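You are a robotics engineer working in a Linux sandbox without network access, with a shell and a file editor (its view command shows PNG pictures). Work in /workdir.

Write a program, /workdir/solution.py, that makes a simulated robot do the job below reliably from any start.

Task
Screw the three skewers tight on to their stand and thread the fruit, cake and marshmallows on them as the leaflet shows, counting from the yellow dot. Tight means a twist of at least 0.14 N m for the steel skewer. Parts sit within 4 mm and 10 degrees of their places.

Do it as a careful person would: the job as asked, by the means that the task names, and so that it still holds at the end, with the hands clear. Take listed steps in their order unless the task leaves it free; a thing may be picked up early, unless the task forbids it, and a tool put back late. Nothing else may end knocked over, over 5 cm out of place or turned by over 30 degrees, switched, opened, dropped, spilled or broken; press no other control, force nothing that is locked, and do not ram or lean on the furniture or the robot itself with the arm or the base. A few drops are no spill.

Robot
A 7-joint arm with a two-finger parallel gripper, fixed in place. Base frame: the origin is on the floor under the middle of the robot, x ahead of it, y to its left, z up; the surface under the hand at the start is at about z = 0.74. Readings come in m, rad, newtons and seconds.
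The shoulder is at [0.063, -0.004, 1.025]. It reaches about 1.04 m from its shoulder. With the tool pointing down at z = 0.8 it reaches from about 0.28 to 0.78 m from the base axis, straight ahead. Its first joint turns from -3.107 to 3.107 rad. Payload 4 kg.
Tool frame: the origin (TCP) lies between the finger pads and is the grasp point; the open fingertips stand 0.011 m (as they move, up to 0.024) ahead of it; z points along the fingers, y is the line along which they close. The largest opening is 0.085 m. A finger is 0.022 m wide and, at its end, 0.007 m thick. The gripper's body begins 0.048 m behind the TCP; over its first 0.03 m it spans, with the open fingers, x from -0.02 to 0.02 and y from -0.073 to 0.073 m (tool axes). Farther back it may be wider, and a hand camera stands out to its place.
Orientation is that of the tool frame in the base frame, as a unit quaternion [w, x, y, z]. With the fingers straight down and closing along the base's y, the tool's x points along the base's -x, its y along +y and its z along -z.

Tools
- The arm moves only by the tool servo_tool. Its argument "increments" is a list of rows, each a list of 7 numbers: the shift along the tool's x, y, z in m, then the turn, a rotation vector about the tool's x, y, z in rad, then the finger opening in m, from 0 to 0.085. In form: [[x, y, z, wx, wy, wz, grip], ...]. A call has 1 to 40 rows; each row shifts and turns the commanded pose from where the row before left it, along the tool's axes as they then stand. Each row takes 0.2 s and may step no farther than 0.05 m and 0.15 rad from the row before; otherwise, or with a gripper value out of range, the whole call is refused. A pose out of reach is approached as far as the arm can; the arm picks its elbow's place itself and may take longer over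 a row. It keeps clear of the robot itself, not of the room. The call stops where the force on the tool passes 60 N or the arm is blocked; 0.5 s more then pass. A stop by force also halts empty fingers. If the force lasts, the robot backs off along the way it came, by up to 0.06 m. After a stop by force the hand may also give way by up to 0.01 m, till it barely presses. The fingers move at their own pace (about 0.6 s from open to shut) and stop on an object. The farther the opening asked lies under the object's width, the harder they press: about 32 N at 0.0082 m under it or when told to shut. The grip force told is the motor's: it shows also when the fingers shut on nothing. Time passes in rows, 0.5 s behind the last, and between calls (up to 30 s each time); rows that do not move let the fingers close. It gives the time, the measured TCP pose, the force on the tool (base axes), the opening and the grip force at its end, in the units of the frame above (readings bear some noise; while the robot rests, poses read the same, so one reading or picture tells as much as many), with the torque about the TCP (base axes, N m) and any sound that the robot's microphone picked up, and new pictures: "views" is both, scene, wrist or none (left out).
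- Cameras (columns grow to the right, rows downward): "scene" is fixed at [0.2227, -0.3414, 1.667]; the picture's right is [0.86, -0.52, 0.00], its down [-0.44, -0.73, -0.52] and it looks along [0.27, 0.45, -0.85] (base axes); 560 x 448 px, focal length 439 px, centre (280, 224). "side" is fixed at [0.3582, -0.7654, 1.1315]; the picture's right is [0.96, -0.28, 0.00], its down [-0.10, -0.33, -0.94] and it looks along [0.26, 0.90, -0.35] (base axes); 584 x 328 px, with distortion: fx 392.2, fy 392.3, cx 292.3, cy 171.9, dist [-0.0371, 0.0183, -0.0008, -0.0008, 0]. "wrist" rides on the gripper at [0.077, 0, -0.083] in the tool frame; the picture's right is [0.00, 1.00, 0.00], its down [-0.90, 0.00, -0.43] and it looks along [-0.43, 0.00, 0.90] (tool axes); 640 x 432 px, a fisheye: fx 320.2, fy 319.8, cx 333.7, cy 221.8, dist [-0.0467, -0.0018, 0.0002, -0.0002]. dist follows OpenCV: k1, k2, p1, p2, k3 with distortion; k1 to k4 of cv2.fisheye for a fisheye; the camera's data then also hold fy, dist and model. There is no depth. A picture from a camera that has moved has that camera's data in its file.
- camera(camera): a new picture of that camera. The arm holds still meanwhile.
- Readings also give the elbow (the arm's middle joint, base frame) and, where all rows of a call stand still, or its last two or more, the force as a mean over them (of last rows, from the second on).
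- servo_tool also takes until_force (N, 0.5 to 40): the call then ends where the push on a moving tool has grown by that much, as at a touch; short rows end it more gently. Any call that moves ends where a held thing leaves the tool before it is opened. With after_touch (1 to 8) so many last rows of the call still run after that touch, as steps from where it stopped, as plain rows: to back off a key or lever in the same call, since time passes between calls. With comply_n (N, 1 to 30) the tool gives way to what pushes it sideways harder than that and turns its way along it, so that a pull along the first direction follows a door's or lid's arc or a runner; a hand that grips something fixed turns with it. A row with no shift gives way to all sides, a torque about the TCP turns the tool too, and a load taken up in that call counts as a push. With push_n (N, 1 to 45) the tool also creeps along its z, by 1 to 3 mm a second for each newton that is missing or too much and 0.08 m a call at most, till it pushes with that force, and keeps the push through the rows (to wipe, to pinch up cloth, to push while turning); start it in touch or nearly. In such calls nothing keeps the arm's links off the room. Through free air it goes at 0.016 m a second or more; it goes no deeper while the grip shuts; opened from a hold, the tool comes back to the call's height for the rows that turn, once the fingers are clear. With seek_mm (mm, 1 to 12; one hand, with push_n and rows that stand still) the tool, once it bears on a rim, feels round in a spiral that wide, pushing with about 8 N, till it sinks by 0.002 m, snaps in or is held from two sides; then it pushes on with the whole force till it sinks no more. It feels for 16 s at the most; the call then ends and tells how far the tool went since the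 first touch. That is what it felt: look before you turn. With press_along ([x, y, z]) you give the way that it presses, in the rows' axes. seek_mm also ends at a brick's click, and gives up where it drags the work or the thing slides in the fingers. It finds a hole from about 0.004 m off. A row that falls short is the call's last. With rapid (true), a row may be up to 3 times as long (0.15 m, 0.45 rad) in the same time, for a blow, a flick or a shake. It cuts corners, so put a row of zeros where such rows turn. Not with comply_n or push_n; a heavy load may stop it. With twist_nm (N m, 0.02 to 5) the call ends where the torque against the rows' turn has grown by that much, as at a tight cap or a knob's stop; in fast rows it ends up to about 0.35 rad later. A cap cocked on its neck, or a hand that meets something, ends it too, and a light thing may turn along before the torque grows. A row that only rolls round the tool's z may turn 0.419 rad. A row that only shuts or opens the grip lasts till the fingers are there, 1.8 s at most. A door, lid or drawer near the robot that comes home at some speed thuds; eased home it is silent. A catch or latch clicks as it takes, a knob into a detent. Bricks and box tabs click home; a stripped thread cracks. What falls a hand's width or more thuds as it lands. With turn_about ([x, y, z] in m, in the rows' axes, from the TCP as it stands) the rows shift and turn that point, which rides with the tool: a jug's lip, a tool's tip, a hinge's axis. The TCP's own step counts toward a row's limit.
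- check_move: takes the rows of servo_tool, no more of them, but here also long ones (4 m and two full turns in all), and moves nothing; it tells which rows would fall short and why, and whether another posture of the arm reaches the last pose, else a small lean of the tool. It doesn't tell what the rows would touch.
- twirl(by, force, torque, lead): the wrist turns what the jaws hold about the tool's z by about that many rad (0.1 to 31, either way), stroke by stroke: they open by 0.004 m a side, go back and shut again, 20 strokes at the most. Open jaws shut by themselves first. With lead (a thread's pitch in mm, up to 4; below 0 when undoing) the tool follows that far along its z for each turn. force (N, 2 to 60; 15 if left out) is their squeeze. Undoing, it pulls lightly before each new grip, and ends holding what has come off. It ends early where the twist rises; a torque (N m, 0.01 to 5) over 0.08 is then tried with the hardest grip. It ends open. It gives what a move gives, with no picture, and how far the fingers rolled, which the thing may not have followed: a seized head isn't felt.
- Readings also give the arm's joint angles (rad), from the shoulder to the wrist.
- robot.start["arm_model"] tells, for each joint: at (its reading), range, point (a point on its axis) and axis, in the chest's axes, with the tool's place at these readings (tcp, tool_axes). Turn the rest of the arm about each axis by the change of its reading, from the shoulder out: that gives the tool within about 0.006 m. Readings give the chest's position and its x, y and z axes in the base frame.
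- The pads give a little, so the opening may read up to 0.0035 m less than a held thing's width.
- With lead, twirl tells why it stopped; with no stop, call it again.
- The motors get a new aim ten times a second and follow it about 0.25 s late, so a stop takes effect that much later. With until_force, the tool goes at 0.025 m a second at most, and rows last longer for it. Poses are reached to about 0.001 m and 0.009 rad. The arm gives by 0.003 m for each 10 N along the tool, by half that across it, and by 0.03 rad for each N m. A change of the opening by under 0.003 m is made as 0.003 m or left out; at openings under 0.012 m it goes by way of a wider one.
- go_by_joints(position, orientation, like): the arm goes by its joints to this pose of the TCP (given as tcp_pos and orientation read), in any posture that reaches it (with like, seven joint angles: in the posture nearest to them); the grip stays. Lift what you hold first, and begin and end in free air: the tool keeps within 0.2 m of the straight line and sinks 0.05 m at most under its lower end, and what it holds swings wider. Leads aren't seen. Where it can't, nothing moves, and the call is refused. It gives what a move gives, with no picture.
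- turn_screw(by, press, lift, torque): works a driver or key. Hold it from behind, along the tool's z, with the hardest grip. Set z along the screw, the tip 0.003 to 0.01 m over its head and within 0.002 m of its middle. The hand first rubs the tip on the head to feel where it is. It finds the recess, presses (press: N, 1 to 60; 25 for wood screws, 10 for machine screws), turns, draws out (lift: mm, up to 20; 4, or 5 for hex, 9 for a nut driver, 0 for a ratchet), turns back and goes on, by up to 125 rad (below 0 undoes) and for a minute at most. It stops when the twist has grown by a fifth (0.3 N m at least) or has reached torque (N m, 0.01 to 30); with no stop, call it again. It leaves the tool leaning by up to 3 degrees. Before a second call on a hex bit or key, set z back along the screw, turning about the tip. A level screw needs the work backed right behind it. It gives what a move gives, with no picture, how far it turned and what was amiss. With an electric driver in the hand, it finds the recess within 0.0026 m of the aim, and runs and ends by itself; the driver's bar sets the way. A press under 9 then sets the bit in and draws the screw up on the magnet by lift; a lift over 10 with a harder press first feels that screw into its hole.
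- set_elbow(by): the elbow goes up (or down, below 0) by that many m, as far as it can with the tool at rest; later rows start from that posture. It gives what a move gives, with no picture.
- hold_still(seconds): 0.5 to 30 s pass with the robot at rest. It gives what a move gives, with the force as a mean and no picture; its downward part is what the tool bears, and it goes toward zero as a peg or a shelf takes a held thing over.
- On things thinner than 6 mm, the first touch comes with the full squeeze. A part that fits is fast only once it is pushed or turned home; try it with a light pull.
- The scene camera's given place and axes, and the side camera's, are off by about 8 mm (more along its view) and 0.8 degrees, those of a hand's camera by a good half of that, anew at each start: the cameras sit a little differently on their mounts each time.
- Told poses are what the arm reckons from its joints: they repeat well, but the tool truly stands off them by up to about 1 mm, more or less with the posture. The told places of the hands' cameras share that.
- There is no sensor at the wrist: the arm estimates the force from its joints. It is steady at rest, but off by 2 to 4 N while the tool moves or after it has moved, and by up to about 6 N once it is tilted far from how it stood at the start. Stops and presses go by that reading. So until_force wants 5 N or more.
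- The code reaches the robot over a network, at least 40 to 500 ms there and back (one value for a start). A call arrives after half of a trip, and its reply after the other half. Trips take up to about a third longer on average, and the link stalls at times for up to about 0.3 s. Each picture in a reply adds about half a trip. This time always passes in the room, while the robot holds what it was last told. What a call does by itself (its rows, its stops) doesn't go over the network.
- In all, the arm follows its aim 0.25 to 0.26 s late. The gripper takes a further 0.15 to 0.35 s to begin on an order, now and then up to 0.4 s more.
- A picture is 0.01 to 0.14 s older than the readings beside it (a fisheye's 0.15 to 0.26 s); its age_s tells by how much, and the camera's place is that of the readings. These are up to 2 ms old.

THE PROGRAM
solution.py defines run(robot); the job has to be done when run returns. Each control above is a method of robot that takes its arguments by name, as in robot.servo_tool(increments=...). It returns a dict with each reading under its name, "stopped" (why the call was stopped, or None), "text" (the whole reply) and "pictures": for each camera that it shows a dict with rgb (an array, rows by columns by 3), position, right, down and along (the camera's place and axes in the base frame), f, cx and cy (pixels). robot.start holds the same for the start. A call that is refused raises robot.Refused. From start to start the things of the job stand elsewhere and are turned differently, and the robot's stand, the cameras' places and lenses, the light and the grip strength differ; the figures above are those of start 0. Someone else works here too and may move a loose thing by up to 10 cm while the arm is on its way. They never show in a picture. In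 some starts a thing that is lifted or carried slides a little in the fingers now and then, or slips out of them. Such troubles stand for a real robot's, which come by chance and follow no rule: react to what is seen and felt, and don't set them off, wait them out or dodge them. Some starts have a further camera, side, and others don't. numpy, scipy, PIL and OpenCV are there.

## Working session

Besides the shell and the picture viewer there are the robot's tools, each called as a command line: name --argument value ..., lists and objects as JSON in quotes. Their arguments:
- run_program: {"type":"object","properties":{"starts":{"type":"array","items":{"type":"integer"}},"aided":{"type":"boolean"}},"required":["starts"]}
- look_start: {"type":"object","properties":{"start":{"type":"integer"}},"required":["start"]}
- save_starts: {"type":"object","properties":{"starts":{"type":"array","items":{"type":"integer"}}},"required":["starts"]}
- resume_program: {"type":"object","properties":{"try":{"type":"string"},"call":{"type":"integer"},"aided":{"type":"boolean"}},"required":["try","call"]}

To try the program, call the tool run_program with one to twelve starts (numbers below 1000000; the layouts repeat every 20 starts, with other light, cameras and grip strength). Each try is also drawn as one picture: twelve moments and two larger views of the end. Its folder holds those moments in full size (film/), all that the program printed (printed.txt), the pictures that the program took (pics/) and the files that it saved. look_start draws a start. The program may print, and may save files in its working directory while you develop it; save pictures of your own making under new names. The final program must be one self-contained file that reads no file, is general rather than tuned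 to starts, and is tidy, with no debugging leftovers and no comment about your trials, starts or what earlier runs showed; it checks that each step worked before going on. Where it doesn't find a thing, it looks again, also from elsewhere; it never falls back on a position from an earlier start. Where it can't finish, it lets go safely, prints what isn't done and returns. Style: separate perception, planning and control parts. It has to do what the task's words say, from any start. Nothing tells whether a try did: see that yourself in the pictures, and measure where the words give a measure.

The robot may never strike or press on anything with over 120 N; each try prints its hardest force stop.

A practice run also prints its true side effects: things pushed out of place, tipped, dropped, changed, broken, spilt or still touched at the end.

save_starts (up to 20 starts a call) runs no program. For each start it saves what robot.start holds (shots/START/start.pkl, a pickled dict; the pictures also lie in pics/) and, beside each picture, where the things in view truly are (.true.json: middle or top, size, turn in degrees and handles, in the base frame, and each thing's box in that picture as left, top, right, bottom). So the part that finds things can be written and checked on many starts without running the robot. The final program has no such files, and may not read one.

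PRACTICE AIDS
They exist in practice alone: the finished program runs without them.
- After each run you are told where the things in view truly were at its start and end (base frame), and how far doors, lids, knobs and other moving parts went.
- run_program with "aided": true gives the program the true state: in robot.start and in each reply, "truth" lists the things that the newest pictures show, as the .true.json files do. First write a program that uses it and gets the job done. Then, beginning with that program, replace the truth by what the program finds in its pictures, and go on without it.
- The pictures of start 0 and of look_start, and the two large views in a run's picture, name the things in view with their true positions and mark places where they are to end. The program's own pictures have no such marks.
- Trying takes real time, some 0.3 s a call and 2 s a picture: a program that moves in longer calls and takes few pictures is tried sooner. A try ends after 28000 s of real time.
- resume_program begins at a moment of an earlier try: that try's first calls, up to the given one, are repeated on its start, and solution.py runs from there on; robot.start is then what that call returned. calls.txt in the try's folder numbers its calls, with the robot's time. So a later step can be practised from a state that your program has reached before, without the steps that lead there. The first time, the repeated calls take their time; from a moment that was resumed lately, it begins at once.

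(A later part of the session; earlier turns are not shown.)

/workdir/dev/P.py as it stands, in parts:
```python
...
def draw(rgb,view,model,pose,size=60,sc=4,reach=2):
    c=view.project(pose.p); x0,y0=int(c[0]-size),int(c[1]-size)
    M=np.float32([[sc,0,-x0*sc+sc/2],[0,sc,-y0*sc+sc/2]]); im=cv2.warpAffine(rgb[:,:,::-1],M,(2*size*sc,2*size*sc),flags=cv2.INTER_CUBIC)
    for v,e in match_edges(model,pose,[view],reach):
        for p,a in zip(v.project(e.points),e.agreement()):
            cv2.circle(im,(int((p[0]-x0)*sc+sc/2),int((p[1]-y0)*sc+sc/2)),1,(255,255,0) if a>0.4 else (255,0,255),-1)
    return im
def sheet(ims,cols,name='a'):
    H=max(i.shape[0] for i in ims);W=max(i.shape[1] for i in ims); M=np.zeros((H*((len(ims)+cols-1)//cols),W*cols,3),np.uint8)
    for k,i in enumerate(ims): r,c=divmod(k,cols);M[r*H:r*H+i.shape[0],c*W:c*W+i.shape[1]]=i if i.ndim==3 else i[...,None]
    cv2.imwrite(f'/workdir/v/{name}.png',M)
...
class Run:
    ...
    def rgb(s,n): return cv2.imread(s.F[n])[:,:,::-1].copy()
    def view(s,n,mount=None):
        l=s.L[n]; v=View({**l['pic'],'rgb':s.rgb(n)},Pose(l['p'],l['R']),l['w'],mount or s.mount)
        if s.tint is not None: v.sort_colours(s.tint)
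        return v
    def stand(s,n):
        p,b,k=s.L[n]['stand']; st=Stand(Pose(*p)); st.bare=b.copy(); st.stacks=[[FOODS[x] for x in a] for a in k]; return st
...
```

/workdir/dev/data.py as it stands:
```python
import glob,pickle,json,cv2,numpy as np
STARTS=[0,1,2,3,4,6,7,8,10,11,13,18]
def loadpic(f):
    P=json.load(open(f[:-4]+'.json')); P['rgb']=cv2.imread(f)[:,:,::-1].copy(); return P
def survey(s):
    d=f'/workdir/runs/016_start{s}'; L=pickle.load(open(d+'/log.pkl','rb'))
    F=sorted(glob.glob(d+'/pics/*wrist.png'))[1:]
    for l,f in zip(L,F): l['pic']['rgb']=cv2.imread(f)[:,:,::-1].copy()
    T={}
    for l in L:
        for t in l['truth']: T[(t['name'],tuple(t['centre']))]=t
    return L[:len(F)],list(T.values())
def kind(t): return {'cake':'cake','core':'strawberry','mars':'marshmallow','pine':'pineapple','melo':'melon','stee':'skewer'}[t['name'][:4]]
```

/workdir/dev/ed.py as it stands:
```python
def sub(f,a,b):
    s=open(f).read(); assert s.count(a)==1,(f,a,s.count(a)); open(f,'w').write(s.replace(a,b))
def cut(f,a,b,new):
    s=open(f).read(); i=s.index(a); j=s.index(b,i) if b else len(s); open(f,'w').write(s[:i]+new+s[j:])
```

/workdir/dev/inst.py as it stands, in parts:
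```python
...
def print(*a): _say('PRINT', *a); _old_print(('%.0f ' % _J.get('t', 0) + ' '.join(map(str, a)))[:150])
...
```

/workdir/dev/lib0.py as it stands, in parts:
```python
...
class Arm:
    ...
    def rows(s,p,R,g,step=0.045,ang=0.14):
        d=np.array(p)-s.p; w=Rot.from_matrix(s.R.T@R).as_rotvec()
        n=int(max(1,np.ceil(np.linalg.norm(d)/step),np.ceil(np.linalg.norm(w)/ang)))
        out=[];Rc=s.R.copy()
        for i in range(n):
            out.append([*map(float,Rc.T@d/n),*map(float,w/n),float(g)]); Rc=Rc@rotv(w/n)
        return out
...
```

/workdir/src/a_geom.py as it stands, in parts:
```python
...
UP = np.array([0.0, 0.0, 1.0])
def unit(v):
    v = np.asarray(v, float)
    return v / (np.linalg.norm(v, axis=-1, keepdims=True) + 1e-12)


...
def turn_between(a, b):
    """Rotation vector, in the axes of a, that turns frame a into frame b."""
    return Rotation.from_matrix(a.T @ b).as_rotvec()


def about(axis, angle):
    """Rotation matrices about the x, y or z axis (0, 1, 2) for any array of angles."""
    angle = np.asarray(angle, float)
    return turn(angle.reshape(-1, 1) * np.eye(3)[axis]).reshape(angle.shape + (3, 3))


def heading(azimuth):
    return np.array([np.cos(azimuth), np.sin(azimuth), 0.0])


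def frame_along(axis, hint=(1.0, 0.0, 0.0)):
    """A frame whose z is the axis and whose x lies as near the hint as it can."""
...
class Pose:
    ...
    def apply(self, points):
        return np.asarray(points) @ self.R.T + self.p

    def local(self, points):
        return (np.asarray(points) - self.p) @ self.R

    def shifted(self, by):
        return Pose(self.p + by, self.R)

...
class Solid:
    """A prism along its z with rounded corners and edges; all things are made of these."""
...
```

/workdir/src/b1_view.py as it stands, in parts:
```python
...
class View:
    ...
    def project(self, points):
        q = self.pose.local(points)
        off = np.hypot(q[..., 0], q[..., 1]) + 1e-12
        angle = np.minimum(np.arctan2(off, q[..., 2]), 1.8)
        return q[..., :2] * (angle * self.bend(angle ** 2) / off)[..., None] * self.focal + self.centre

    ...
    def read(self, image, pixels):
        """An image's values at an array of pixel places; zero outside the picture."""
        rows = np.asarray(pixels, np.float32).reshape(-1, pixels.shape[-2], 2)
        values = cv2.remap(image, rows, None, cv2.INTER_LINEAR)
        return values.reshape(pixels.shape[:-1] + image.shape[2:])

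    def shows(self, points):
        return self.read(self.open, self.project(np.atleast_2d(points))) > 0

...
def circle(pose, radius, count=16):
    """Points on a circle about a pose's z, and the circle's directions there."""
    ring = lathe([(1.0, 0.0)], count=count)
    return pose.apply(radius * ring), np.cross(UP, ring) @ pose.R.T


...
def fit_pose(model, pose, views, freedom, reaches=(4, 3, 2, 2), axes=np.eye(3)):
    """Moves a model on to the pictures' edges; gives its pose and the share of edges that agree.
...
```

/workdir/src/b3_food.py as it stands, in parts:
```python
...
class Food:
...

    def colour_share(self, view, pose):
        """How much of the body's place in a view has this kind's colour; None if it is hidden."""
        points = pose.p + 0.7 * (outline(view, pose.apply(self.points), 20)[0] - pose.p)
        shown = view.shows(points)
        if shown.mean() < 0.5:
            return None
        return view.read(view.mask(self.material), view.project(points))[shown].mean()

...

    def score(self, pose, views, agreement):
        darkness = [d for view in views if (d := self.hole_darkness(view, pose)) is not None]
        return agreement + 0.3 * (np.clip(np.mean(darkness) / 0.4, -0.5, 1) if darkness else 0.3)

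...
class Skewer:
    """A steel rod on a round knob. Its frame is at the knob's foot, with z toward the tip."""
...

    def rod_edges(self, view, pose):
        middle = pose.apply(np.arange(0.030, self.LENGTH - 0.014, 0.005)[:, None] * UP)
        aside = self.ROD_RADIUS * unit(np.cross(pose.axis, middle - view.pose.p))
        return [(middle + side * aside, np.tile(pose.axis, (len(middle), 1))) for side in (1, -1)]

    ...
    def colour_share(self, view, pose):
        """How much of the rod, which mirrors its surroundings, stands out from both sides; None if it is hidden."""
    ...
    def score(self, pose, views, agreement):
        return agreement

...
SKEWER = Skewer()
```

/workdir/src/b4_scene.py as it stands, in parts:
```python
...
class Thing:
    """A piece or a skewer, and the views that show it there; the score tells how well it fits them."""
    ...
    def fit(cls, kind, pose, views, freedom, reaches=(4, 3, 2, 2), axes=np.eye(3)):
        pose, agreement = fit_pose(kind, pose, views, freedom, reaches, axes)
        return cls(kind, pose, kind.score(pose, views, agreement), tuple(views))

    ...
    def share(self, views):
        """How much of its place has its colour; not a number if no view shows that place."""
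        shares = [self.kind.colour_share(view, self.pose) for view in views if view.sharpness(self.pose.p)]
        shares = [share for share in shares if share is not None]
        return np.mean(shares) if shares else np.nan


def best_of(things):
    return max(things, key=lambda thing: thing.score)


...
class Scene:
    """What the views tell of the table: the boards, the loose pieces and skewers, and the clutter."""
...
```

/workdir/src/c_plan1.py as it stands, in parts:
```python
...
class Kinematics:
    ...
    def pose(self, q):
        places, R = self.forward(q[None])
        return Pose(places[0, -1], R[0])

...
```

```bash
cd /workdir && cat > dev/t41.py <<'E'
exec(open('/workdir/dev/P.py').read())
class Knob:
    material='grey'
    def contours(s,view,pose):
        eye=pose.local(view.pose.p); z=SKEWER.KNOB_HEIGHT*(eye[2]>0.01)
        others=[]
        if eye[2]>0.025 or eye[2]<-0.005:
            p,d=circle(pose@Pose(z*UP),0.0145,32); near=(pose.local(p)[:,:2]@eye[:2])>0.003*np.linalg.norm(eye[:2]); others=[(p[near],d[near])]
        return SKEWER.contours(view,pose)[0],others
K=Knob()
ims=[]
for name in sys.argv[1:]:
    r=Run(name)
    for n,l in r.L.items():
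        if l['held'] and l['held'][0]=='skewer' and l['by'][0] in('see_held','take_stock'):
            v=r.view(n); h=Pose(*l['held'][1]); before=v.tool@h; out=[]
            ax=np.column_stack([np.cross(v.tool.R[:,1],before.axis),v.tool.R[:,1],before.axis])
            for s in (-0.016,-0.008,0,0.008,0.016):
                for roll in (0,-0.12,0.12):
                    g=Pose(np.zeros(3),about(1,roll))@h; g=v.tool@g; g=g.shifted(s*g.axis)
                    p,a=fit_pose(K,g,[v],(0.001,0.0005,0.005,0.01,0.05,0.001),(8,5,3,2,2),ax); out.append((a,p,s,roll))
            a,p,s,roll=max(out,key=lambda o:o[0]); p0=out[6]
            f=lambda p:(((p.p-before.p)@ax*1000).round(1).tolist(),np.degrees(before.R@turn_between(before.R,p.R)@ax).round(0).tolist()[1])
            print(name,n,'<'.join(l['by'][:2]),'best %.2f'%a,f(p),'| plain %.2f'%p0[0],f(p0[1]))
            ims.append(draw(r.rgb(n),v,K,p,size=75,sc=1))
sheet(ims,10)
E
python3 dev/t41.py 025_start10 025_start20 025_start4 025_start6 019_start0 019_start5 019_start9 | sed 's/_start/_/; s/see_held<//'
```

```text
025_10 53 pick best 0.89 ([6.5, -0.2, -9.6], -7.0) | plain 0.76 ([-0.0, -0.2, -0.1], -1.0)
025_10 59 line_up best 0.46 ([7.4, 0.1, -17.6], -7.0) | plain 0.46 ([-0.0, 0.1, -0.1], -1.0)
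025_10 62 line_up best 0.55 ([-0.0, 0.2, 15.9], -0.0) | plain 0.53 ([-0.0, 0.2, -0.1], -0.0)
025_10 169 pick best 0.83 ([-4.9, -0.0, 2.6], 6.0) | plain 0.82 ([0.1, -0.0, -0.0], 1.0)
025_10 176 line_up best 0.38 ([0.0, 0.1, -0.1], 0.0) | plain 0.38 ([0.0, 0.1, -0.1], 0.0)
025_10 179 line_up best 0.44 ([-0.0, 0.1, 7.9], 0.0) | plain 0.43 ([-0.0, 0.1, -0.0], -0.0)
025_10 284 pick best 0.37 ([0.0, -0.0, 14.9], 0.0) | plain 0.21 ([0.1, 0.1, 1.4], 0.0)
025_10 288 line_up best 0.37 ([-0.0, -0.1, 15.3], 0.0) | plain 0.16 ([-0.1, -0.0, -3.7], -1.0)
025_10 292 line_up best 0.52 ([-0.0, -0.2, 14.9], 0.0) | plain 0.18 ([-0.1, -0.0, -4.0], -1.0)
025_10 433 take_stock best 0.44 ([7.9, -0.1, 12.2], -6.0) | plain 0.30 ([-0.1, -0.1, -3.2], -1.0)
025_10 466 line_up best 0.31 ([-0.0, -0.0, 14.4], -0.0) | plain 0.17 ([-0.1, 0.1, -3.4], -0.0)
025_10 470 line_up best 0.43 ([-0.0, -0.1, 15.4], 1.0) | plain 0.19 ([-0.1, -0.0, -3.7], -0.0)
025_10 611 take_stock best 0.47 ([7.9, -0.1, 11.6], -6.0) | plain 0.09 ([-0.0, -0.0, -0.4], -0.0)
025_10 694 pick best 0.84 ([5.6, -0.2, -1.8], -6.0) | plain 0.74 ([-0.0, -0.2, -0.1], -1.0)
025_10 699 line_up best 0.36 ([-0.0, 0.1, 7.9], -0.0) | plain 0.31 ([-0.0, 0.1, -0.0], -0.0)
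025_10 703 line_up best 0.31 ([-0.0, 0.1, -0.0], -0.0) | plain 0.31 ([-0.0, 0.1, -0.0], -0.0)
025_20 54 pick best 0.67 ([-0.1, 0.1, -16.1], -1.0) | plain 0.59 ([-0.1, 0.1, -0.1], -1.0)
025_20 60 line_up best 0.42 ([-0.0, 0.1, 16.0], -0.0) | plain 0.37 ([-0.0, 0.0, -0.0], -0.0)
025_20 63 line_up best 0.47 ([-0.0, 0.0, 8.0], 0.0) | plain 0.43 ([0.0, 0.0, -0.0], 0.0)
025_20 164 pick best 0.76 ([7.2, 0.1, -17.9], -7.0) | plain 0.66 ([-0.1, 0.2, -0.2], -2.0)
025_20 171 line_up best 0.47 ([-0.0, 0.0, -0.0], -0.0) | plain 0.47 ([-0.0, 0.0, -0.0], -0.0)
025_20 174 line_up best 0.47 ([-0.0, 0.1, 8.0], -0.0) | plain 0.40 ([-0.0, 0.0, -0.0], -0.0)
025_20 276 pick best 0.60 ([2.0, 0.0, 13.9], -7.0) | plain 0.40 ([-0.0, 0.0, -0.0], -1.0)
025_20 295 pick best 0.80 ([-0.1, 0.2, -0.1], -1.0) | plain 0.80 ([-0.1, 0.2, -0.1], -1.0)
025_20 301 take_stock best 0.13 ([5.5, 0.1, -1.7], -7.0) | plain 0.04 ([-0.0, 0.0, -0.0], -0.0)
025_20 331 line_up best 0.37 ([-0.0, 0.1, -0.0], -0.0) | plain 0.37 ([-0.0, 0.1, -0.0], -0.0)
025_20 338 line_up best 0.30 ([-6.3, 0.2, -5.5], 5.0) | plain 0.23 ([-0.0, 0.1, -0.0], -0.0)
025_4 56 pick best 0.12 ([7.5, -0.2, -18.0], -7.0) | plain 0.05 ([0.0, -0.1, -0.1], 0.0)
025_4 59 take_stock best 0.07 ([0.0, 0.0, -16.0], 0.0) | plain 0.06 ([0.0, 0.0, -0.0], 0.0)
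025_4 108 pick best 0.79 ([4.6, 0.0, 6.1], -7.0) | plain 0.70 ([-0.1, -0.0, -0.0], -1.0)
025_4 114 line_up best 0.57 ([-0.0, -0.1, 16.0], -0.0) | plain 0.52 ([-0.0, -0.1, -0.0], -0.0)
025_4 120 line_up best 0.48 ([-0.0, -0.2, -16.1], -1.0) | plain 0.40 ([-0.1, -0.2, -0.1], -1.0)
025_4 216 pick best 0.56 ([7.4, 0.2, -18.0], -6.0) | plain 0.28 ([0.0, 0.2, -0.1], 0.0)
025_4 223 line_up best 0.39 ([4.5, 0.1, 6.0], -6.0) | plain 0.33 ([0.0, -0.0, -0.0], 0.0)
025_4 227 line_up best 0.47 ([-0.0, -0.1, 16.0], -0.0) | plain 0.39 ([-0.0, -0.0, -0.0], -0.0)
025_4 362 pick best 0.62 ([0.4, -0.0, 10.9], 7.0) | plain 0.38 ([0.1, -0.0, -1.4], 0.0)
025_4 379 pick best 0.77 ([5.5, 0.3, -2.0], -6.0) | plain 0.53 ([0.0, 0.2, -0.2], 0.0)
025_4 387 line_up best 0.37 ([-0.0, -0.0, -16.0], -0.0) | plain 0.33 ([-0.0, -0.1, -0.0], -0.0)
025_4 391 line_up best 0.27 ([4.5, 0.0, 6.2], -7.0) | plain 0.22 ([-0.0, -0.0, -0.0], -0.0)
025_6 53 pick best 0.84 ([6.5, 0.2, -9.8], -6.0) | plain 0.74 ([0.0, 0.2, -0.2], -0.0)
025_6 60 line_up best 0.42 ([0.0, 0.1, -0.1], 0.0) | plain 0.42 ([0.0, 0.1, -0.1], 0.0)
025_6 63 line_up best 0.42 ([0.0, 0.1, -8.0], 1.0) | plain 0.38 ([0.0, 0.1, -0.1], 1.0)
025_6 159 pick best 0.62 ([6.9, 0.0, -17.9], -7.0) | plain 0.61 ([-0.0, 0.0, -0.0], -0.0)
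025_6 167 line_up best 0.45 ([0.0, 0.1, -16.0], 0.0) | plain 0.45 ([0.0, 0.1, -0.1], 0.0)
025_6 170 line_up best 0.38 ([0.0, 0.1, 7.9], 0.0) | plain 0.34 ([0.0, 0.1, -0.1], 0.0)
025_6 270 pick best 0.70 ([7.0, 0.0, -17.9], -7.0) | plain 0.61 ([-0.0, 0.0, -0.0], -0.0)
025_6 276 line_up best 0.33 ([0.0, 0.1, 7.9], 0.0) | plain 0.30 ([0.1, 0.1, -0.9], 0.0)
025_6 280 line_up best 0.30 ([0.0, 0.1, -16.0], 0.0) | plain 0.30 ([0.0, 0.1, -0.4], 0.0)
019_0 53 pick best 0.74 ([6.6, 0.2, -9.8], -6.0) | plain 0.59 ([-0.0, 0.2, -0.1], -0.0)
019_0 59 line_up best 0.44 ([0.1, 0.2, -8.2], 1.0) | plain 0.39 ([0.1, 0.2, -0.2], 1.0)
019_0 66 line_up best 0.44 ([0.0, 0.1, -0.1], 1.0) | plain 0.44 ([0.0, 0.1, -0.1], 1.0)
019_0 173 take_stock best 0.49 ([-0.0, 0.1, -0.1], -0.0) | plain 0.49 ([-0.0, 0.1, -0.1], -0.0)
019_0 204 line_up best 0.41 ([6.6, 0.2, -9.7], -6.0) | plain 0.38 ([0.0, 0.2, -0.1], 0.0)
019_0 207 line_up best 0.50 ([0.0, 0.2, -0.2], 0.0) | plain 0.50 ([0.0, 0.2, -0.2], 0.0)
019_0 295 pick best 0.88 ([4.2, 0.0, 6.4], -7.0) | plain 0.76 ([-0.1, 0.0, -0.0], -1.0)
019_0 302 line_up best 0.44 ([0.0, 0.2, -16.2], 0.0) | plain 0.41 ([0.0, 0.3, -0.3], 1.0)
019_0 306 line_up best 0.37 ([0.0, 0.2, -0.2], 0.0) | plain 0.37 ([0.0, 0.2, -0.2], 0.0)
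019_0 384 pick best 0.46 ([3.0, 0.1, 5.8], -7.0) | plain 0.42 ([-0.0, 0.1, -0.0], 0.0)
019_0 400 pick best 0.78 ([4.5, 0.3, 6.2], -6.0) | plain 0.61 ([-0.0, 0.2, -0.2], -0.0)
019_0 408 line_up best 0.48 ([7.4, 0.2, -17.6], -6.0) | plain 0.41 ([0.0, 0.2, -0.2], 0.0)
019_0 411 line_up best 0.31 ([7.4, 0.2, -17.6], -7.0) | plain 0.24 ([0.0, 0.1, -0.1], 0.0)
019_5 54 pick best 0.86 ([0.0, -0.1, -8.0], -0.0) | plain 0.80 ([0.0, -0.1, -0.0], -0.0)
019_5 60 line_up best 0.43 ([-7.6, 0.2, -13.7], 6.0) | plain 0.29 ([-0.0, 0.1, -0.0], -0.0)
019_5 63 line_up best 0.45 ([0.0, 0.1, 8.0], 1.0) | plain 0.30 ([-0.0, 0.0, -0.0], 0.0)
019_5 154 pick best 0.76 ([-0.0, -0.1, -8.1], -1.0) | plain 0.71 ([-0.0, -0.1, -0.1], -0.0)
019_5 160 line_up best 0.49 ([0.1, -0.1, -0.1], 1.0) | plain 0.49 ([0.1, -0.1, -0.1], 1.0)
019_5 164 line_up best 0.36 ([0.0, -0.1, -16.0], 0.0) | plain 0.30 ([0.0, -0.1, -0.1], 1.0)
019_5 238 pick best 0.83 ([6.1, -0.2, -9.8], -6.0) | plain 0.58 ([0.0, -0.2, -0.1], -0.0)
019_5 245 line_up best 0.33 ([0.0, -0.1, -0.0], 0.0) | plain 0.33 ([0.0, -0.1, -0.0], 0.0)
019_5 249 line_up best 0.29 ([0.0, -0.1, -0.0], 0.0) | plain 0.29 ([0.0, -0.1, -0.0], 0.0)
019_9 52 pick best 0.75 ([5.5, 0.2, -2.0], -7.0) | plain 0.55 ([-0.0, 0.2, -0.1], -0.0)
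019_9 58 line_up best 0.41 ([-7.1, 0.2, -13.5], 7.0) | plain 0.38 ([0.0, 0.2, -0.1], 0.0)
019_9 61 line_up best 0.41 ([0.0, 0.1, -16.1], 0.0) | plain 0.37 ([0.0, 0.1, -0.1], 0.0)
019_9 150 pick best 0.83 ([6.5, 0.0, -9.8], -7.0) | plain 0.72 ([-0.1, -0.0, -0.0], -1.0)
019_9 156 line_up best 0.40 ([0.0, 0.2, 15.9], 0.0) | plain 0.40 ([0.0, 0.2, -0.1], 0.0)
019_9 160 line_up best 0.47 ([0.0, 0.1, -8.1], 0.0) | plain 0.44 ([0.0, 0.1, -0.1], 0.0)
019_9 234 pick best 0.51 ([0.4, 0.2, -1.9], -7.0) | plain 0.46 ([-0.1, 0.1, 0.0], -0.0)
019_9 250 pick best 0.69 ([7.0, 0.2, -17.7], -6.0) | plain 0.55 ([0.0, 0.2, -0.1], -0.0)
019_9 257 line_up best 0.34 ([0.0, 0.2, 15.9], 0.0) | plain 0.31 ([0.0, 0.1, -0.1], 0.0)
019_9 260 line_up best 0.42 ([6.1, 0.2, -9.9], -6.0) | plain 0.31 ([0.0, 0.2, -0.1], 0.0)
```

View /workdir/v/a.png

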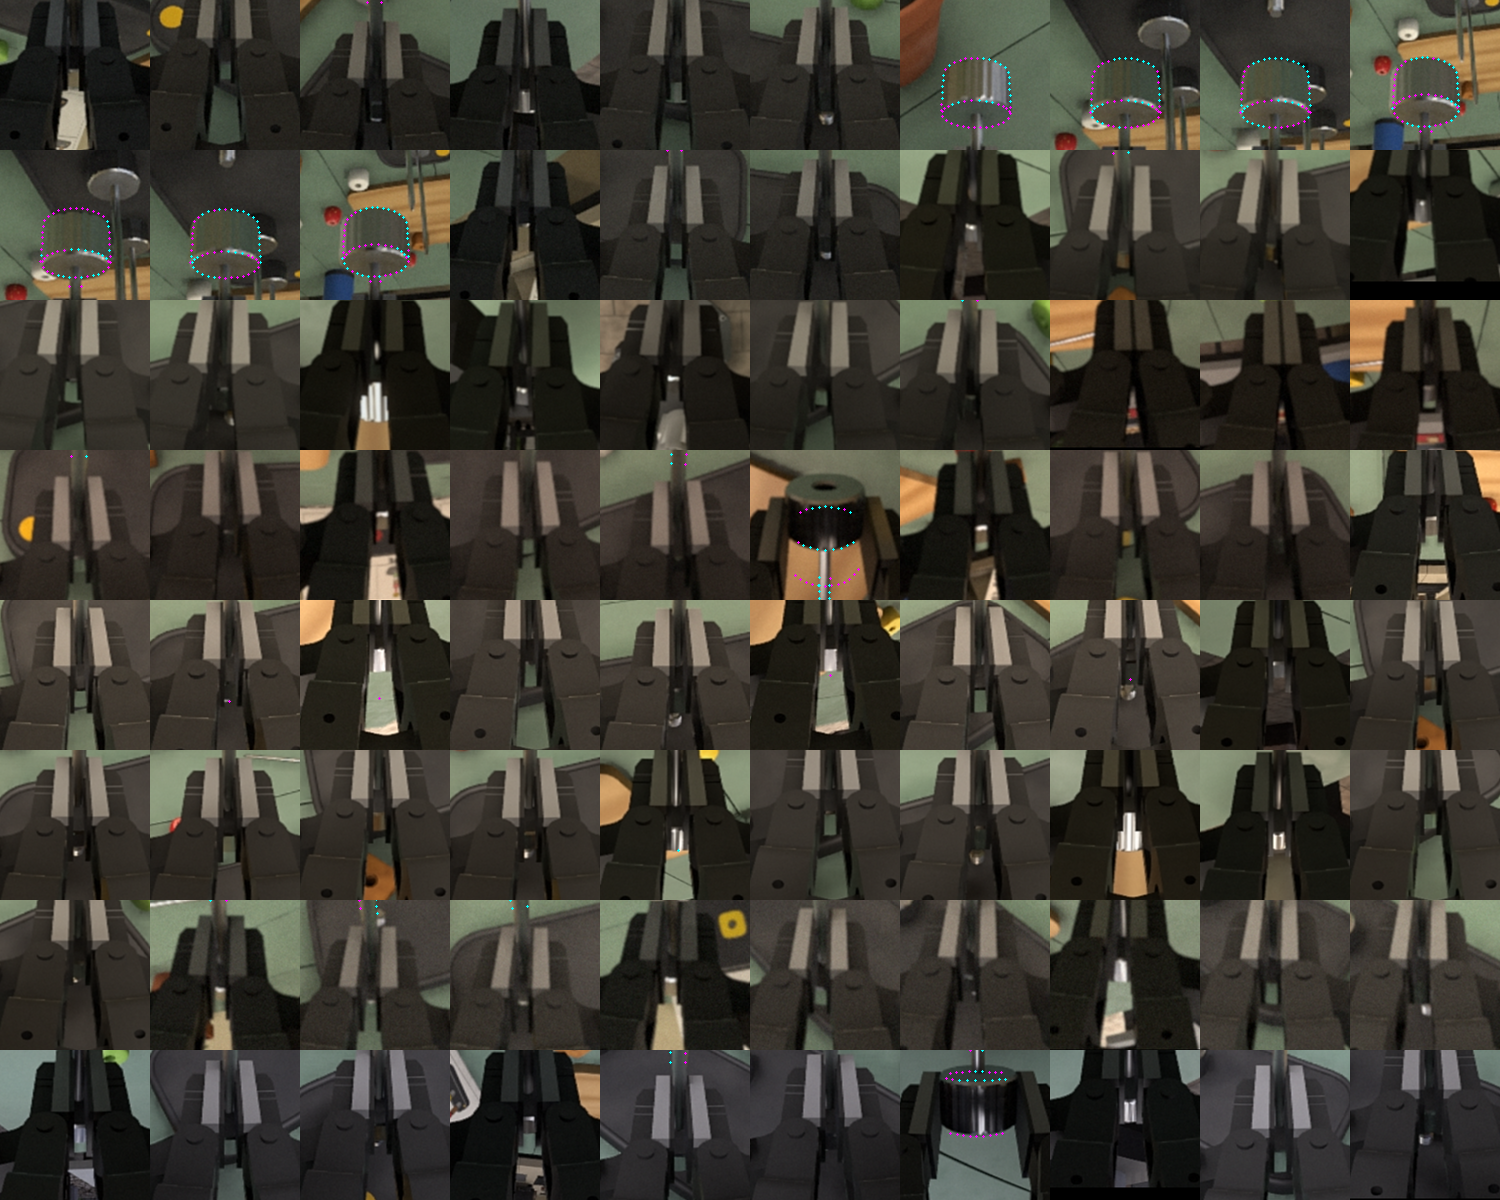

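```bash
cd /workdir && cat > dev/t42.py <<'E'
exec(open('/workdir/dev/P.py').read())
import time
ims=[]
for name in sys.argv[1:]:
    r=Run(name); ns=list(r.L)
    for i,n in enumerate(ns):
        l=r.L[n]
        if l['by'][0]=='hover' and 'set_skewer' in l['by']:
            v=r.view(n); T=[Pose(*t[1]) for t in l['things'] if t[0]=='skewer']
            g=min(T,key=lambda p:np.linalg.norm(p.apply(0.03*UP)[:2]-v.tool.p[:2]))
            sc=Scene.__new__(Scene); sc.stand=r.stand(n); sc.level=0.74; sc.boards=[Solid(Pose(*b[0]),b[1],0.01) for b in l['boards']]
            ax=frame_along(g.axis,UP); out=[]; t0=time.time()
            for s,a in itertools.product((0,-0.008,0.008,-0.016,0.016,-0.024,0.024),(0,-0.005,0.005)):
                t=Thing.fit(SKEWER,g.shifted(ax@(0,a,s)),[v],(0.01,0.01,0.001,0.01,0.01,0.1),(10,6,4,2)); out.append(t)
            b=best_of(out); d=lambda t:((t.pose.p-g.p)@ax*1000).round(0)[1:].tolist()
            far=[t for t in out if abs((t.pose.p-b.pose.p)@g.axis)>0.004]; s2=best_of(far)
            tr=[t for t in l['truth'] if t['name'][:5]=='steel' and np.linalg.norm(b.pose.apply(0.081*UP)-t['centre'])<0.04]
            print(name[:3],name[9:],n,'plain %.2f'%out[0].score,d(out[0]),'best %.2f'%b.score,d(b),'2nd %.2f'%s2.score,'share %.2f'%b.share([v]),[((b.pose.apply(0.081*UP)-t['centre'])@ax*1000).round(1)[1:].tolist() for t in tr])
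            ims.append(draw(r.rgb(n),v,SKEWER,b.pose,size=60,sc=1.25 and 1))
sheet(ims,12)
E
python3 dev/t42.py 025_start10 025_start20 025_start4 025_start6 019_start0 019_start5 019_start9; python3 -c "
import cv2; a=cv2.imread('/workdir/v/a.png'); print(a.shape)"
```

```text
025 10 46 plain 0.47 [0.0, -2.0] best 0.47 [0.0, -2.0] 2nd 0.44 share 1.00 []
025 10 162 plain 0.52 [0.0, -1.0] best 0.52 [0.0, -1.0] 2nd 0.46 share 1.00 []
025 10 271 plain 0.31 [1.0, 1.0] best 0.37 [1.0, -12.0] 2nd 0.36 share 0.93 [[-0.4, -27.2]]
025 10 274 plain 0.38 [0.0, 3.0] best 0.42 [-0.0, 9.0] 2nd 0.42 share 1.00 [[0.1, -6.5]]
025 10 653 plain 0.44 [-5.0, -0.0] best 0.56 [-5.0, 15.0] 2nd 0.44 share 1.00 [[0.6, -0.9]]
025 10 687 plain 0.54 [1.0, -2.0] best 0.54 [1.0, -2.0] 2nd 0.39 share 1.00 [[-0.1, -1.0]]
025 20 47 plain 0.47 [0.0, -0.0] best 0.48 [0.0, 0.0] 2nd 0.42 share 1.00 []
025 20 157 plain 0.50 [-0.0, 0.0] best 0.51 [-0.0, 0.0] 2nd 0.49 share 1.00 [[1.2, 1.2]]
025 20 269 plain 0.30 [1.0, -1.0] best 0.36 [-2.0, -1.0] 2nd 0.32 share 0.92 []
025 20 287 plain 0.17 [3.0, 1.0] best 0.52 [4.0, 21.0] 2nd 0.52 share 1.00 []
025 4 46 plain 0.39 [-0.0, -1.0] best 0.40 [0.0, -1.0] 2nd 0.36 share 1.00 [[0.6, 0.5]]
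025 4 101 plain 0.43 [1.0, 1.0] best 0.45 [1.0, 0.0] 2nd 0.37 share 1.00 [[0.6, 2.2]]
025 4 209 plain 0.34 [-1.0, 1.0] best 0.35 [-1.0, 1.0] 2nd 0.28 share 1.00 []
025 4 320 plain 0.15 [-1.0, 1.0] best 0.17 [-1.0, 2.0] 2nd 0.05 share 0.00 []
025 4 351 plain 0.55 [1.0, 5.0] best 0.56 [1.0, 5.0] 2nd 0.46 share 1.00 []
025 4 372 plain 0.39 [1.0, -5.0] best 0.39 [1.0, -5.0] 2nd 0.32 share 1.00 []
025 6 46 plain 0.47 [-0.0, 0.0] best 0.49 [-0.0, -0.0] 2nd 0.33 share 1.00 [[1.2, -1.4]]
025 6 152 plain 0.43 [-0.0, -1.0] best 0.43 [-0.0, -1.0] 2nd 0.31 share 1.00 []
025 6 263 plain 0.44 [5.0, 0.0] best 0.48 [5.0, -0.0] 2nd 0.29 share 1.00 []
019 0 46 plain 0.39 [1.0, 0.0] best 0.41 [1.0, 1.0] 2nd 0.35 share 1.00 []
019 0 288 plain 0.45 [-0.0, 1.0] best 0.46 [0.0, 1.0] 2nd 0.46 share 1.00 [[0.3, 0.1]]
019 0 376 plain 0.30 [1.0, -1.0] best 0.39 [2.0, -0.0] 2nd 0.38 share 1.00 []
019 0 392 plain 0.40 [4.0, 3.0] best 0.44 [4.0, 3.0] 2nd 0.41 share 1.00 []
019 5 47 plain 0.50 [0.0, 1.0] best 0.51 [0.0, 0.0] 2nd 0.46 share 1.00 []
019 5 146 plain 0.57 [5.0, -1.0] best 0.57 [5.0, -1.0] 2nd 0.47 share 1.00 []
019 5 228 plain 0.61 [4.0, -0.0] best 0.61 [4.0, 0.0] 2nd 0.52 share 1.00 [[-0.2, -0.6]]
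019 9 45 plain 0.34 [-0.0, -0.0] best 0.35 [-1.0, -0.0] 2nd 0.27 share 1.00 []
019 9 142 plain 0.46 [-0.0, -8.0] best 0.46 [0.0, -7.0] 2nd 0.41 share 1.00 [[-0.1, 3.8]]
019 9 226 plain 0.18 [1.0, 0.0] best 0.30 [-4.0, 20.0] 2nd 0.28 share 0.96 []
019 9 242 plain 0.50 [-0.0, 3.0] best 0.52 [-0.0, 3.0] 2nd 0.48 share 1.00 []
(360, 1440, 3)
```

View /workdir/v/a.png

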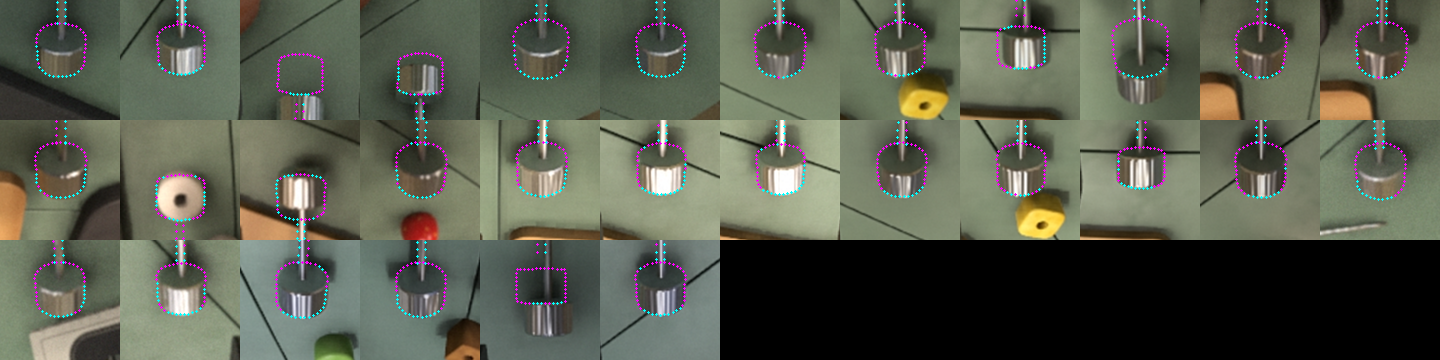

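```bash
cd /workdir && cat > dev/t42.py <<'E'
exec(open('/workdir/dev/P.py').read())
import time,os
MODE=os.environ.get('M','b')
def barrel(s,view,pose):
    facing=Pose(pose.p,frame_along(pose.axis,view.pose.p-pose.p))
    eye=facing.local(view.pose.p); half=np.arccos(min(s.KNOB_RADIUS/eye[0],1))
    a=np.linspace(-0.9*half,0.9*half,14); ring=np.column_stack([np.cos(a),np.sin(a),0*a])
    rims=[(facing.apply(s.KNOB_RADIUS*ring+z*UP),np.cross(UP,ring)@facing.R.T) for z in (0,s.KNOB_HEIGHT)]
    zs=np.linspace(0.002,s.KNOB_HEIGHT-0.002,7)[:,None]*UP
    sides=[(facing.apply(s.KNOB_RADIUS*heading(k*half)+zs),np.tile(pose.axis,(7,1))) for k in (1,-1)]
    return tuple(np.vstack(x) for x in zip(*rims,*sides))
if MODE=='b': Skewer.contours=lambda s,v,p:([barrel(s,v,p),*s.rod_edges(v,p)],[])
if MODE=='o': Skewer.contours=lambda s,v,p:([],[barrel(s,v,p),*s.rod_edges(v,p)])
ims=[];rows=[]
for name in sys.argv[1:]:
    r=Run(name); ns=list(r.L)
    for i,n in enumerate(ns):
        l=r.L[n]
        if l['by'][0]=='hover' and 'set_skewer' in l['by']:
            v=r.view(n); T=[Pose(*t[1]) for t in l['things'] if t[0]=='skewer']
            g=min(T,key=lambda p:np.linalg.norm(p.apply(0.03*UP)[:2]-v.tool.p[:2]))
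            ax=frame_along(g.axis,UP); out=[]; t0=time.time()
            for s,a in itertools.product((0,-0.008,0.008,-0.016,0.016,-0.024,0.024),(0,-0.005,0.005)):
                t=Thing.fit(SKEWER,g.shifted(ax@(0,a,s)),[v],(0.01,0.01,0.001,0.01,0.01,0.1),(10,6,4,2)); out.append(t)
            b=best_of(out); d=lambda t:((t.pose.p-g.p)@ax*1000).round(0)[1:].astype(int).tolist()
            far=[t for t in out if abs((t.pose.p-b.pose.p)@g.axis)>0.004]; s2=best_of(far)
            tr=[t for t in l['truth'] if t['name'][:5]=='steel' and np.linalg.norm(b.pose.apply(0.081*UP)-t['centre'])<0.04]
            rows.append('%.2f/%.2f%s%s'%(b.score,s2.score,d(b),''.join(str(((b.pose.apply(0.081*UP)-t['centre'])@ax*1000).round(1)[1:].tolist()) for t in tr)))
            ims.append(draw(r.rgb(n),v,SKEWER,b.pose,size=60,sc=1.25 and 1))
print(MODE,' '.join(x.replace(' ','') for x in rows))
sheet(ims,12,'a'+MODE)
E
R="025_start10 025_start20 025_start4 025_start6 019_start0 019_start5 019_start9"; (M=b python3 dev/t42.py $R & M=o python3 dev/t42.py $R; wait); python3 -c "
import cv2,numpy as np; cv2.imwrite('/workdir/v/a.png',np.vstack([cv2.imread('/workdir/v/ab.png'),cv2.imread('/workdir/v/ao.png')]))"
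```

```text
o 0.49/0.40[1,0] 0.37/0.33[2,0] 0.33/0.25[6,14][-1.8,-0.9] 0.42/0.26[3,16][3.3,0.2] 0.51/0.36[-4,16][0.6,0.7] 0.38/0.28[0,-1][-0.0,0.3] 0.36/0.29[-1,0] 0.45/0.39[0,0][1.7,1.3] 0.35/0.23[1,0] 0.35/0.26[4,1] 0.52/0.39[0,0][1.2,1.2] 0.46/0.32[1,0][1.9,2.2] 0.41/0.30[0,1] 0.11/0.10[-1,1] 0.51/0.50[0,-2] 0.42/0.33[0,-4] 0.40/0.30[0,1][-1.0,-0.2] 0.35/0.27[-3,0] 0.33/0.30[2,1] 0.43/0.31[1,1] 0.47/0.38[0,1][0.5,0.4] 0.49/0.31[0,1] 0.42/0.26[4,3] 0.47/0.36[0,2] 0.51/0.41[5,0] 0.34/0.28[0,-1][-4.2,-1.3] 0.44/0.31[0,1] 0.47/0.31[0,-8][-0.9,3.6] 0.36/0.25[1,1] 0.40/0.30[0,3]
b 0.58/0.48[0,-1] 0.58/0.49[0,0] 0.51/0.39[1,14][-0.3,-0.6] 0.51/0.42[0,16][0.1,0.5] 0.67/0.51[-5,16][0.6,0.2] 0.56/0.43[1,-1][-0.1,0.3] 0.56/0.45[0,0] 0.53/0.45[0,0][1.2,1.4] 0.37/0.29[-2,-1] 0.57/0.48[5,2] 0.48/0.34[0,0][0.6,1.1] 0.52/0.39[1,1][0.4,2.7] 0.42/0.30[-1,1] 0.14/0.11[-1,1] 0.52/0.51[1,-2] 0.44/0.36[1,-4] 0.54/0.40[0,1][1.2,-0.4] 0.48/0.35[0,0] 0.49/0.33[5,1] 0.50/0.40[1,1] 0.50/0.45[0,1][0.3,0.3] 0.44/0.34[2,0] 0.52/0.40[5,3] 0.59/0.50[0,3] 0.61/0.47[5,1] 0.70/0.52[4,1][-0.2,-0.2] 0.40/0.28[-1,0] 0.51/0.42[0,-7][-0.2,4.6] 0.30/0.29[-4,20] 0.54/0.47[0,3]
```

View /workdir/v/a.png

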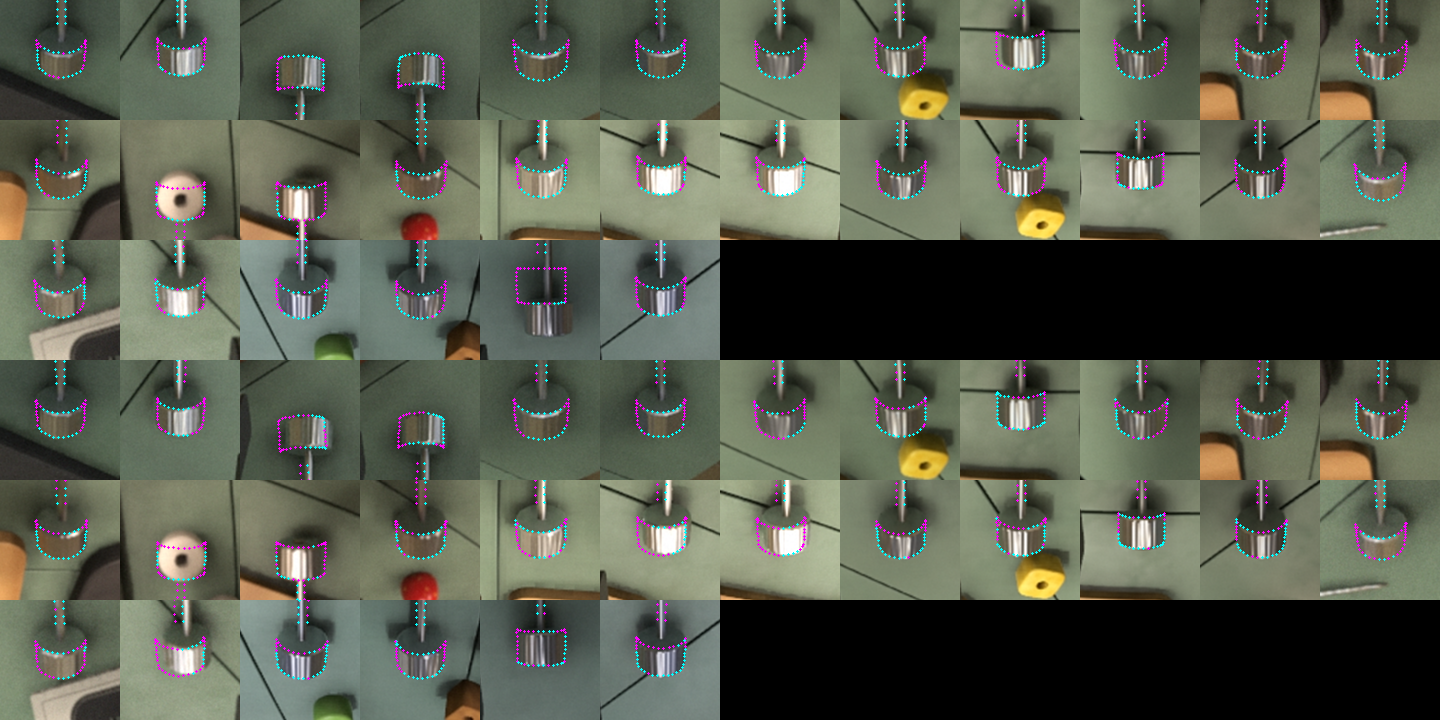

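```bash
cd /workdir && cat > /tmp/e1.py <<'E'
exec(open('/workdir/dev/ed.py').read())
f='src/b3_food.py'
cut(f,'    def rod_edges(self, view, pose):','    def colour_share(self, view, pose):\n        """How much of the rod','''    def barrel(self, view, pose):
        """A grid of points (along, round) on the side of the knob that faces a view.

        The knob's flat faces mirror the table and vanish against it; its side always shows.
        """
        facing = Pose(pose.p, frame_along(pose.axis, view.pose.p - pose.p))
        limb = np.arccos(self.KNOB_RADIUS / max(facing.local(view.pose.p)[0], self.KNOB_RADIUS))
        arc = about(2, np.linspace(-limb, limb, 16))[..., 0] * self.KNOB_RADIUS
        return facing.apply(arc + np.linspace(0, self.KNOB_HEIGHT, 9)[:, None, None] * UP)

    def rod_edges(self, view, pose):
        middle = pose.apply(np.arange(0.030, self.LENGTH - 0.014, 0.005)[:, None] * UP)
        aside = self.ROD_RADIUS * unit(np.cross(pose.axis, middle - view.pose.p))
        return [(middle + side * aside, np.tile(pose.axis, (len(middle), 1))) for side in (1, -1)]

    def contours(self, view, pose):
        grid = self.barrel(view, pose)
        borders = (grid[0], grid[-1], grid[:, 0], grid[:, -1])
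        knob = np.vstack([line[1:-1] for line in borders]), np.vstack([line[2:] - line[:-2] for line in borders])
        return [knob, *self.rod_edges(view, pose)], []

    def stripes(self, view, pose):
        """How plainly the knob's place is striped, as its side is by what it mirrors."""
        light = view.read(view.colours[..., 2], view.project(self.barrel(view, pose)[1:-1, 2:-2]))
        return np.minimum(np.median(np.abs(np.diff(light)), axis=1) / 0.08, 1).mean()

''')
sub(f,'''    def score(self, pose, views, agreement):
        return agreement
''','''    def score(self, pose, views, agreement):
        return agreement + 0.2 * np.mean([self.stripes(view, pose) for view in views] or 0)
''')
E
python3 /tmp/e1.py; sed -i "s/^if MODE=='b'.*//; s/rows.append('%.2f\/%.2f%s%s'%(b.score,s2.score,/rows.append('%.2f\/%.2f s%.1f\/%.1f%s%s'%(b.score,s2.score,SKEWER.stripes(v,b.pose),SKEWER.stripes(v,s2.pose),/" dev/t42.py; R="025_start10 025_start20 025_start4 025_start6 019_start0 019_start5 019_start9"; M=b python3 dev/t42.py $R; cp v/ab.png v/a.png
```

```text
b 0.71/0.63s0.6/0.7[0,-1] 0.79/0.60s1.0/0.8[0,0] 0.74/0.45s1.0/0.8[1,14][-0.3,-0.6] 0.71/0.57s1.0/0.9[0,16][0.1,0.5] 0.83/0.55s0.8/0.2[-5,16][0.6,0.2] 0.66/0.47s0.4/0.2[0,0][-0.2,1.0] 0.74/0.57s0.9/0.7[0,0] 0.73/0.61s0.9/0.8[0,0][1.2,1.4] 0.57/0.45s1.0/0.9[-2,-1] 0.77/0.64s0.9/0.8[5,2] 0.65/0.48s0.8/0.7[0,0][0.6,1.0] 0.66/0.47s0.7/0.7[1,1][0.4,2.7] 0.55/0.44s0.6/0.7[-1,2] 0.34/0.27s1.0/1.0[-1,1] 0.71/0.71s1.0/1.0[1,-2] 0.60/0.48s0.7/0.6[1,-4] 0.75/0.45s1.0/0.7[0,1][1.2,-0.3] 0.69/0.43s1.0/0.7[0,0] 0.64/0.42s0.7/0.8[5,1] 0.70/0.48s1.0/0.6[1,1] 0.66/0.61s0.8/0.8[0,2][0.2,0.7] 0.65/0.54s1.0/1.0[2,0] 0.72/0.54s1.0/0.7[5,3] 0.73/0.53s0.7/0.1[0,3] 0.80/0.62s0.9/0.7[5,1] 0.91/0.68s1.0/0.8[4,1][-0.2,-0.1] 0.61/0.43s1.0/0.8[-1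,0] 0.70/0.54s0.9/0.8[0,-7][-0.2,4.6] 0.49/0.48s1.0/1.0[-4,20] 0.72/0.61s0.9/0.8[0,3]
```

View /workdir/v/a.png

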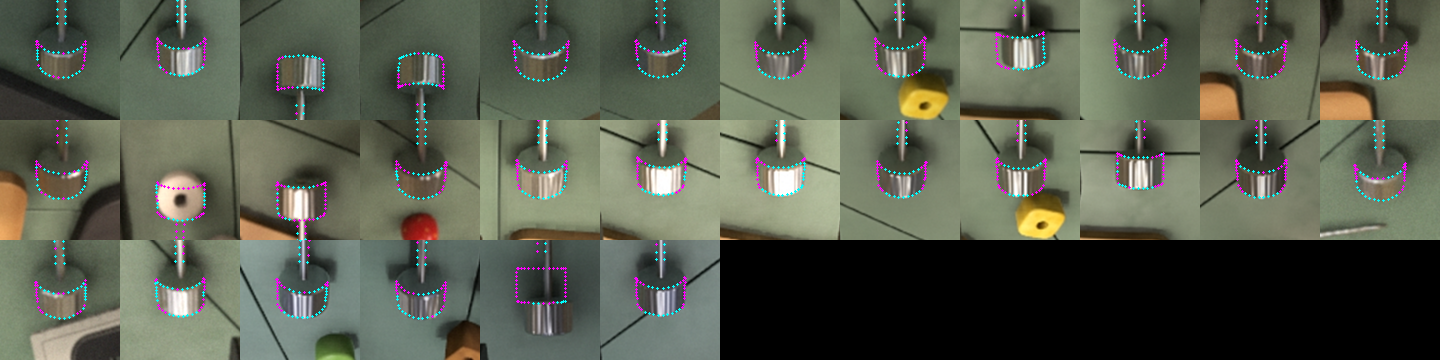

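```bash
cd /workdir && sed -i 's|return np.minimum(np.median(np.abs(np.diff(light)), axis=1) / 0.08, 1).mean()|return np.minimum(np.median(np.abs(np.diff(light, 2)), axis=1) / 0.2, 1).mean()|' src/b3_food.py; R="025_start10 025_start20 025_start4 025_start6 019_start0 019_start5 019_start9"; M=b python3 dev/t42.py $R
```

```text
b 0.67/0.55s0.4/0.3[0,-1] 0.72/0.53s0.7/0.5[0,0] 0.64/0.42s0.5/0.1[1,14][-0.3,-0.6] 0.70/0.56s0.9/0.8[0,16][0.1,0.5] 0.80/0.53s0.6/0.1[-5,16][0.6,-0.3] 0.65/0.44s0.4/0.1[0,-1][-0.2,0.6] 0.68/0.53s0.6/0.5[0,0] 0.72/0.57s0.9/0.8[0,0][1.2,1.4] 0.56/0.42s1.0/0.8[-2,-1] 0.72/0.60s0.7/0.6[5,2] 0.60/0.44s0.6/0.5[0,0][0.6,1.0] 0.65/0.44s0.6/0.5[1,1][0.4,2.7] 0.50/0.37s0.4/0.6[-1,2] 0.28/0.22s0.6/0.7[-1,1] 0.71/0.66s1.0/0.7[1,-2] 0.53/0.41s0.4/0.2[1,-4] 0.70/0.43s0.7/0.6[0,1][1.2,-0.3] 0.57/0.41s0.4/0.6[0,0] 0.59/0.39s0.5/0.6[5,1] 0.66/0.45s0.8/0.5[1,1] 0.66/0.58s0.8/0.6[0,2][0.2,0.7] 0.65/0.47s1.0/0.7[2,0] 0.68/0.51s0.8/0.6[5,3] 0.66/0.52s0.3/0.1[0,3] 0.71/0.55s0.4/0.4[5,1] 0.86/0.65s0.8/0.6[4,1][-0.2,-0.1] 0.61/0.39s1.0/0.5[-1,0] 0.72/0.51s0.9/0.6[0,-7][-0.2,4.6] 0.46/0.38s0.9/0.4[-6,0] 0.73/0.56s0.9/0.6[0,3]
```

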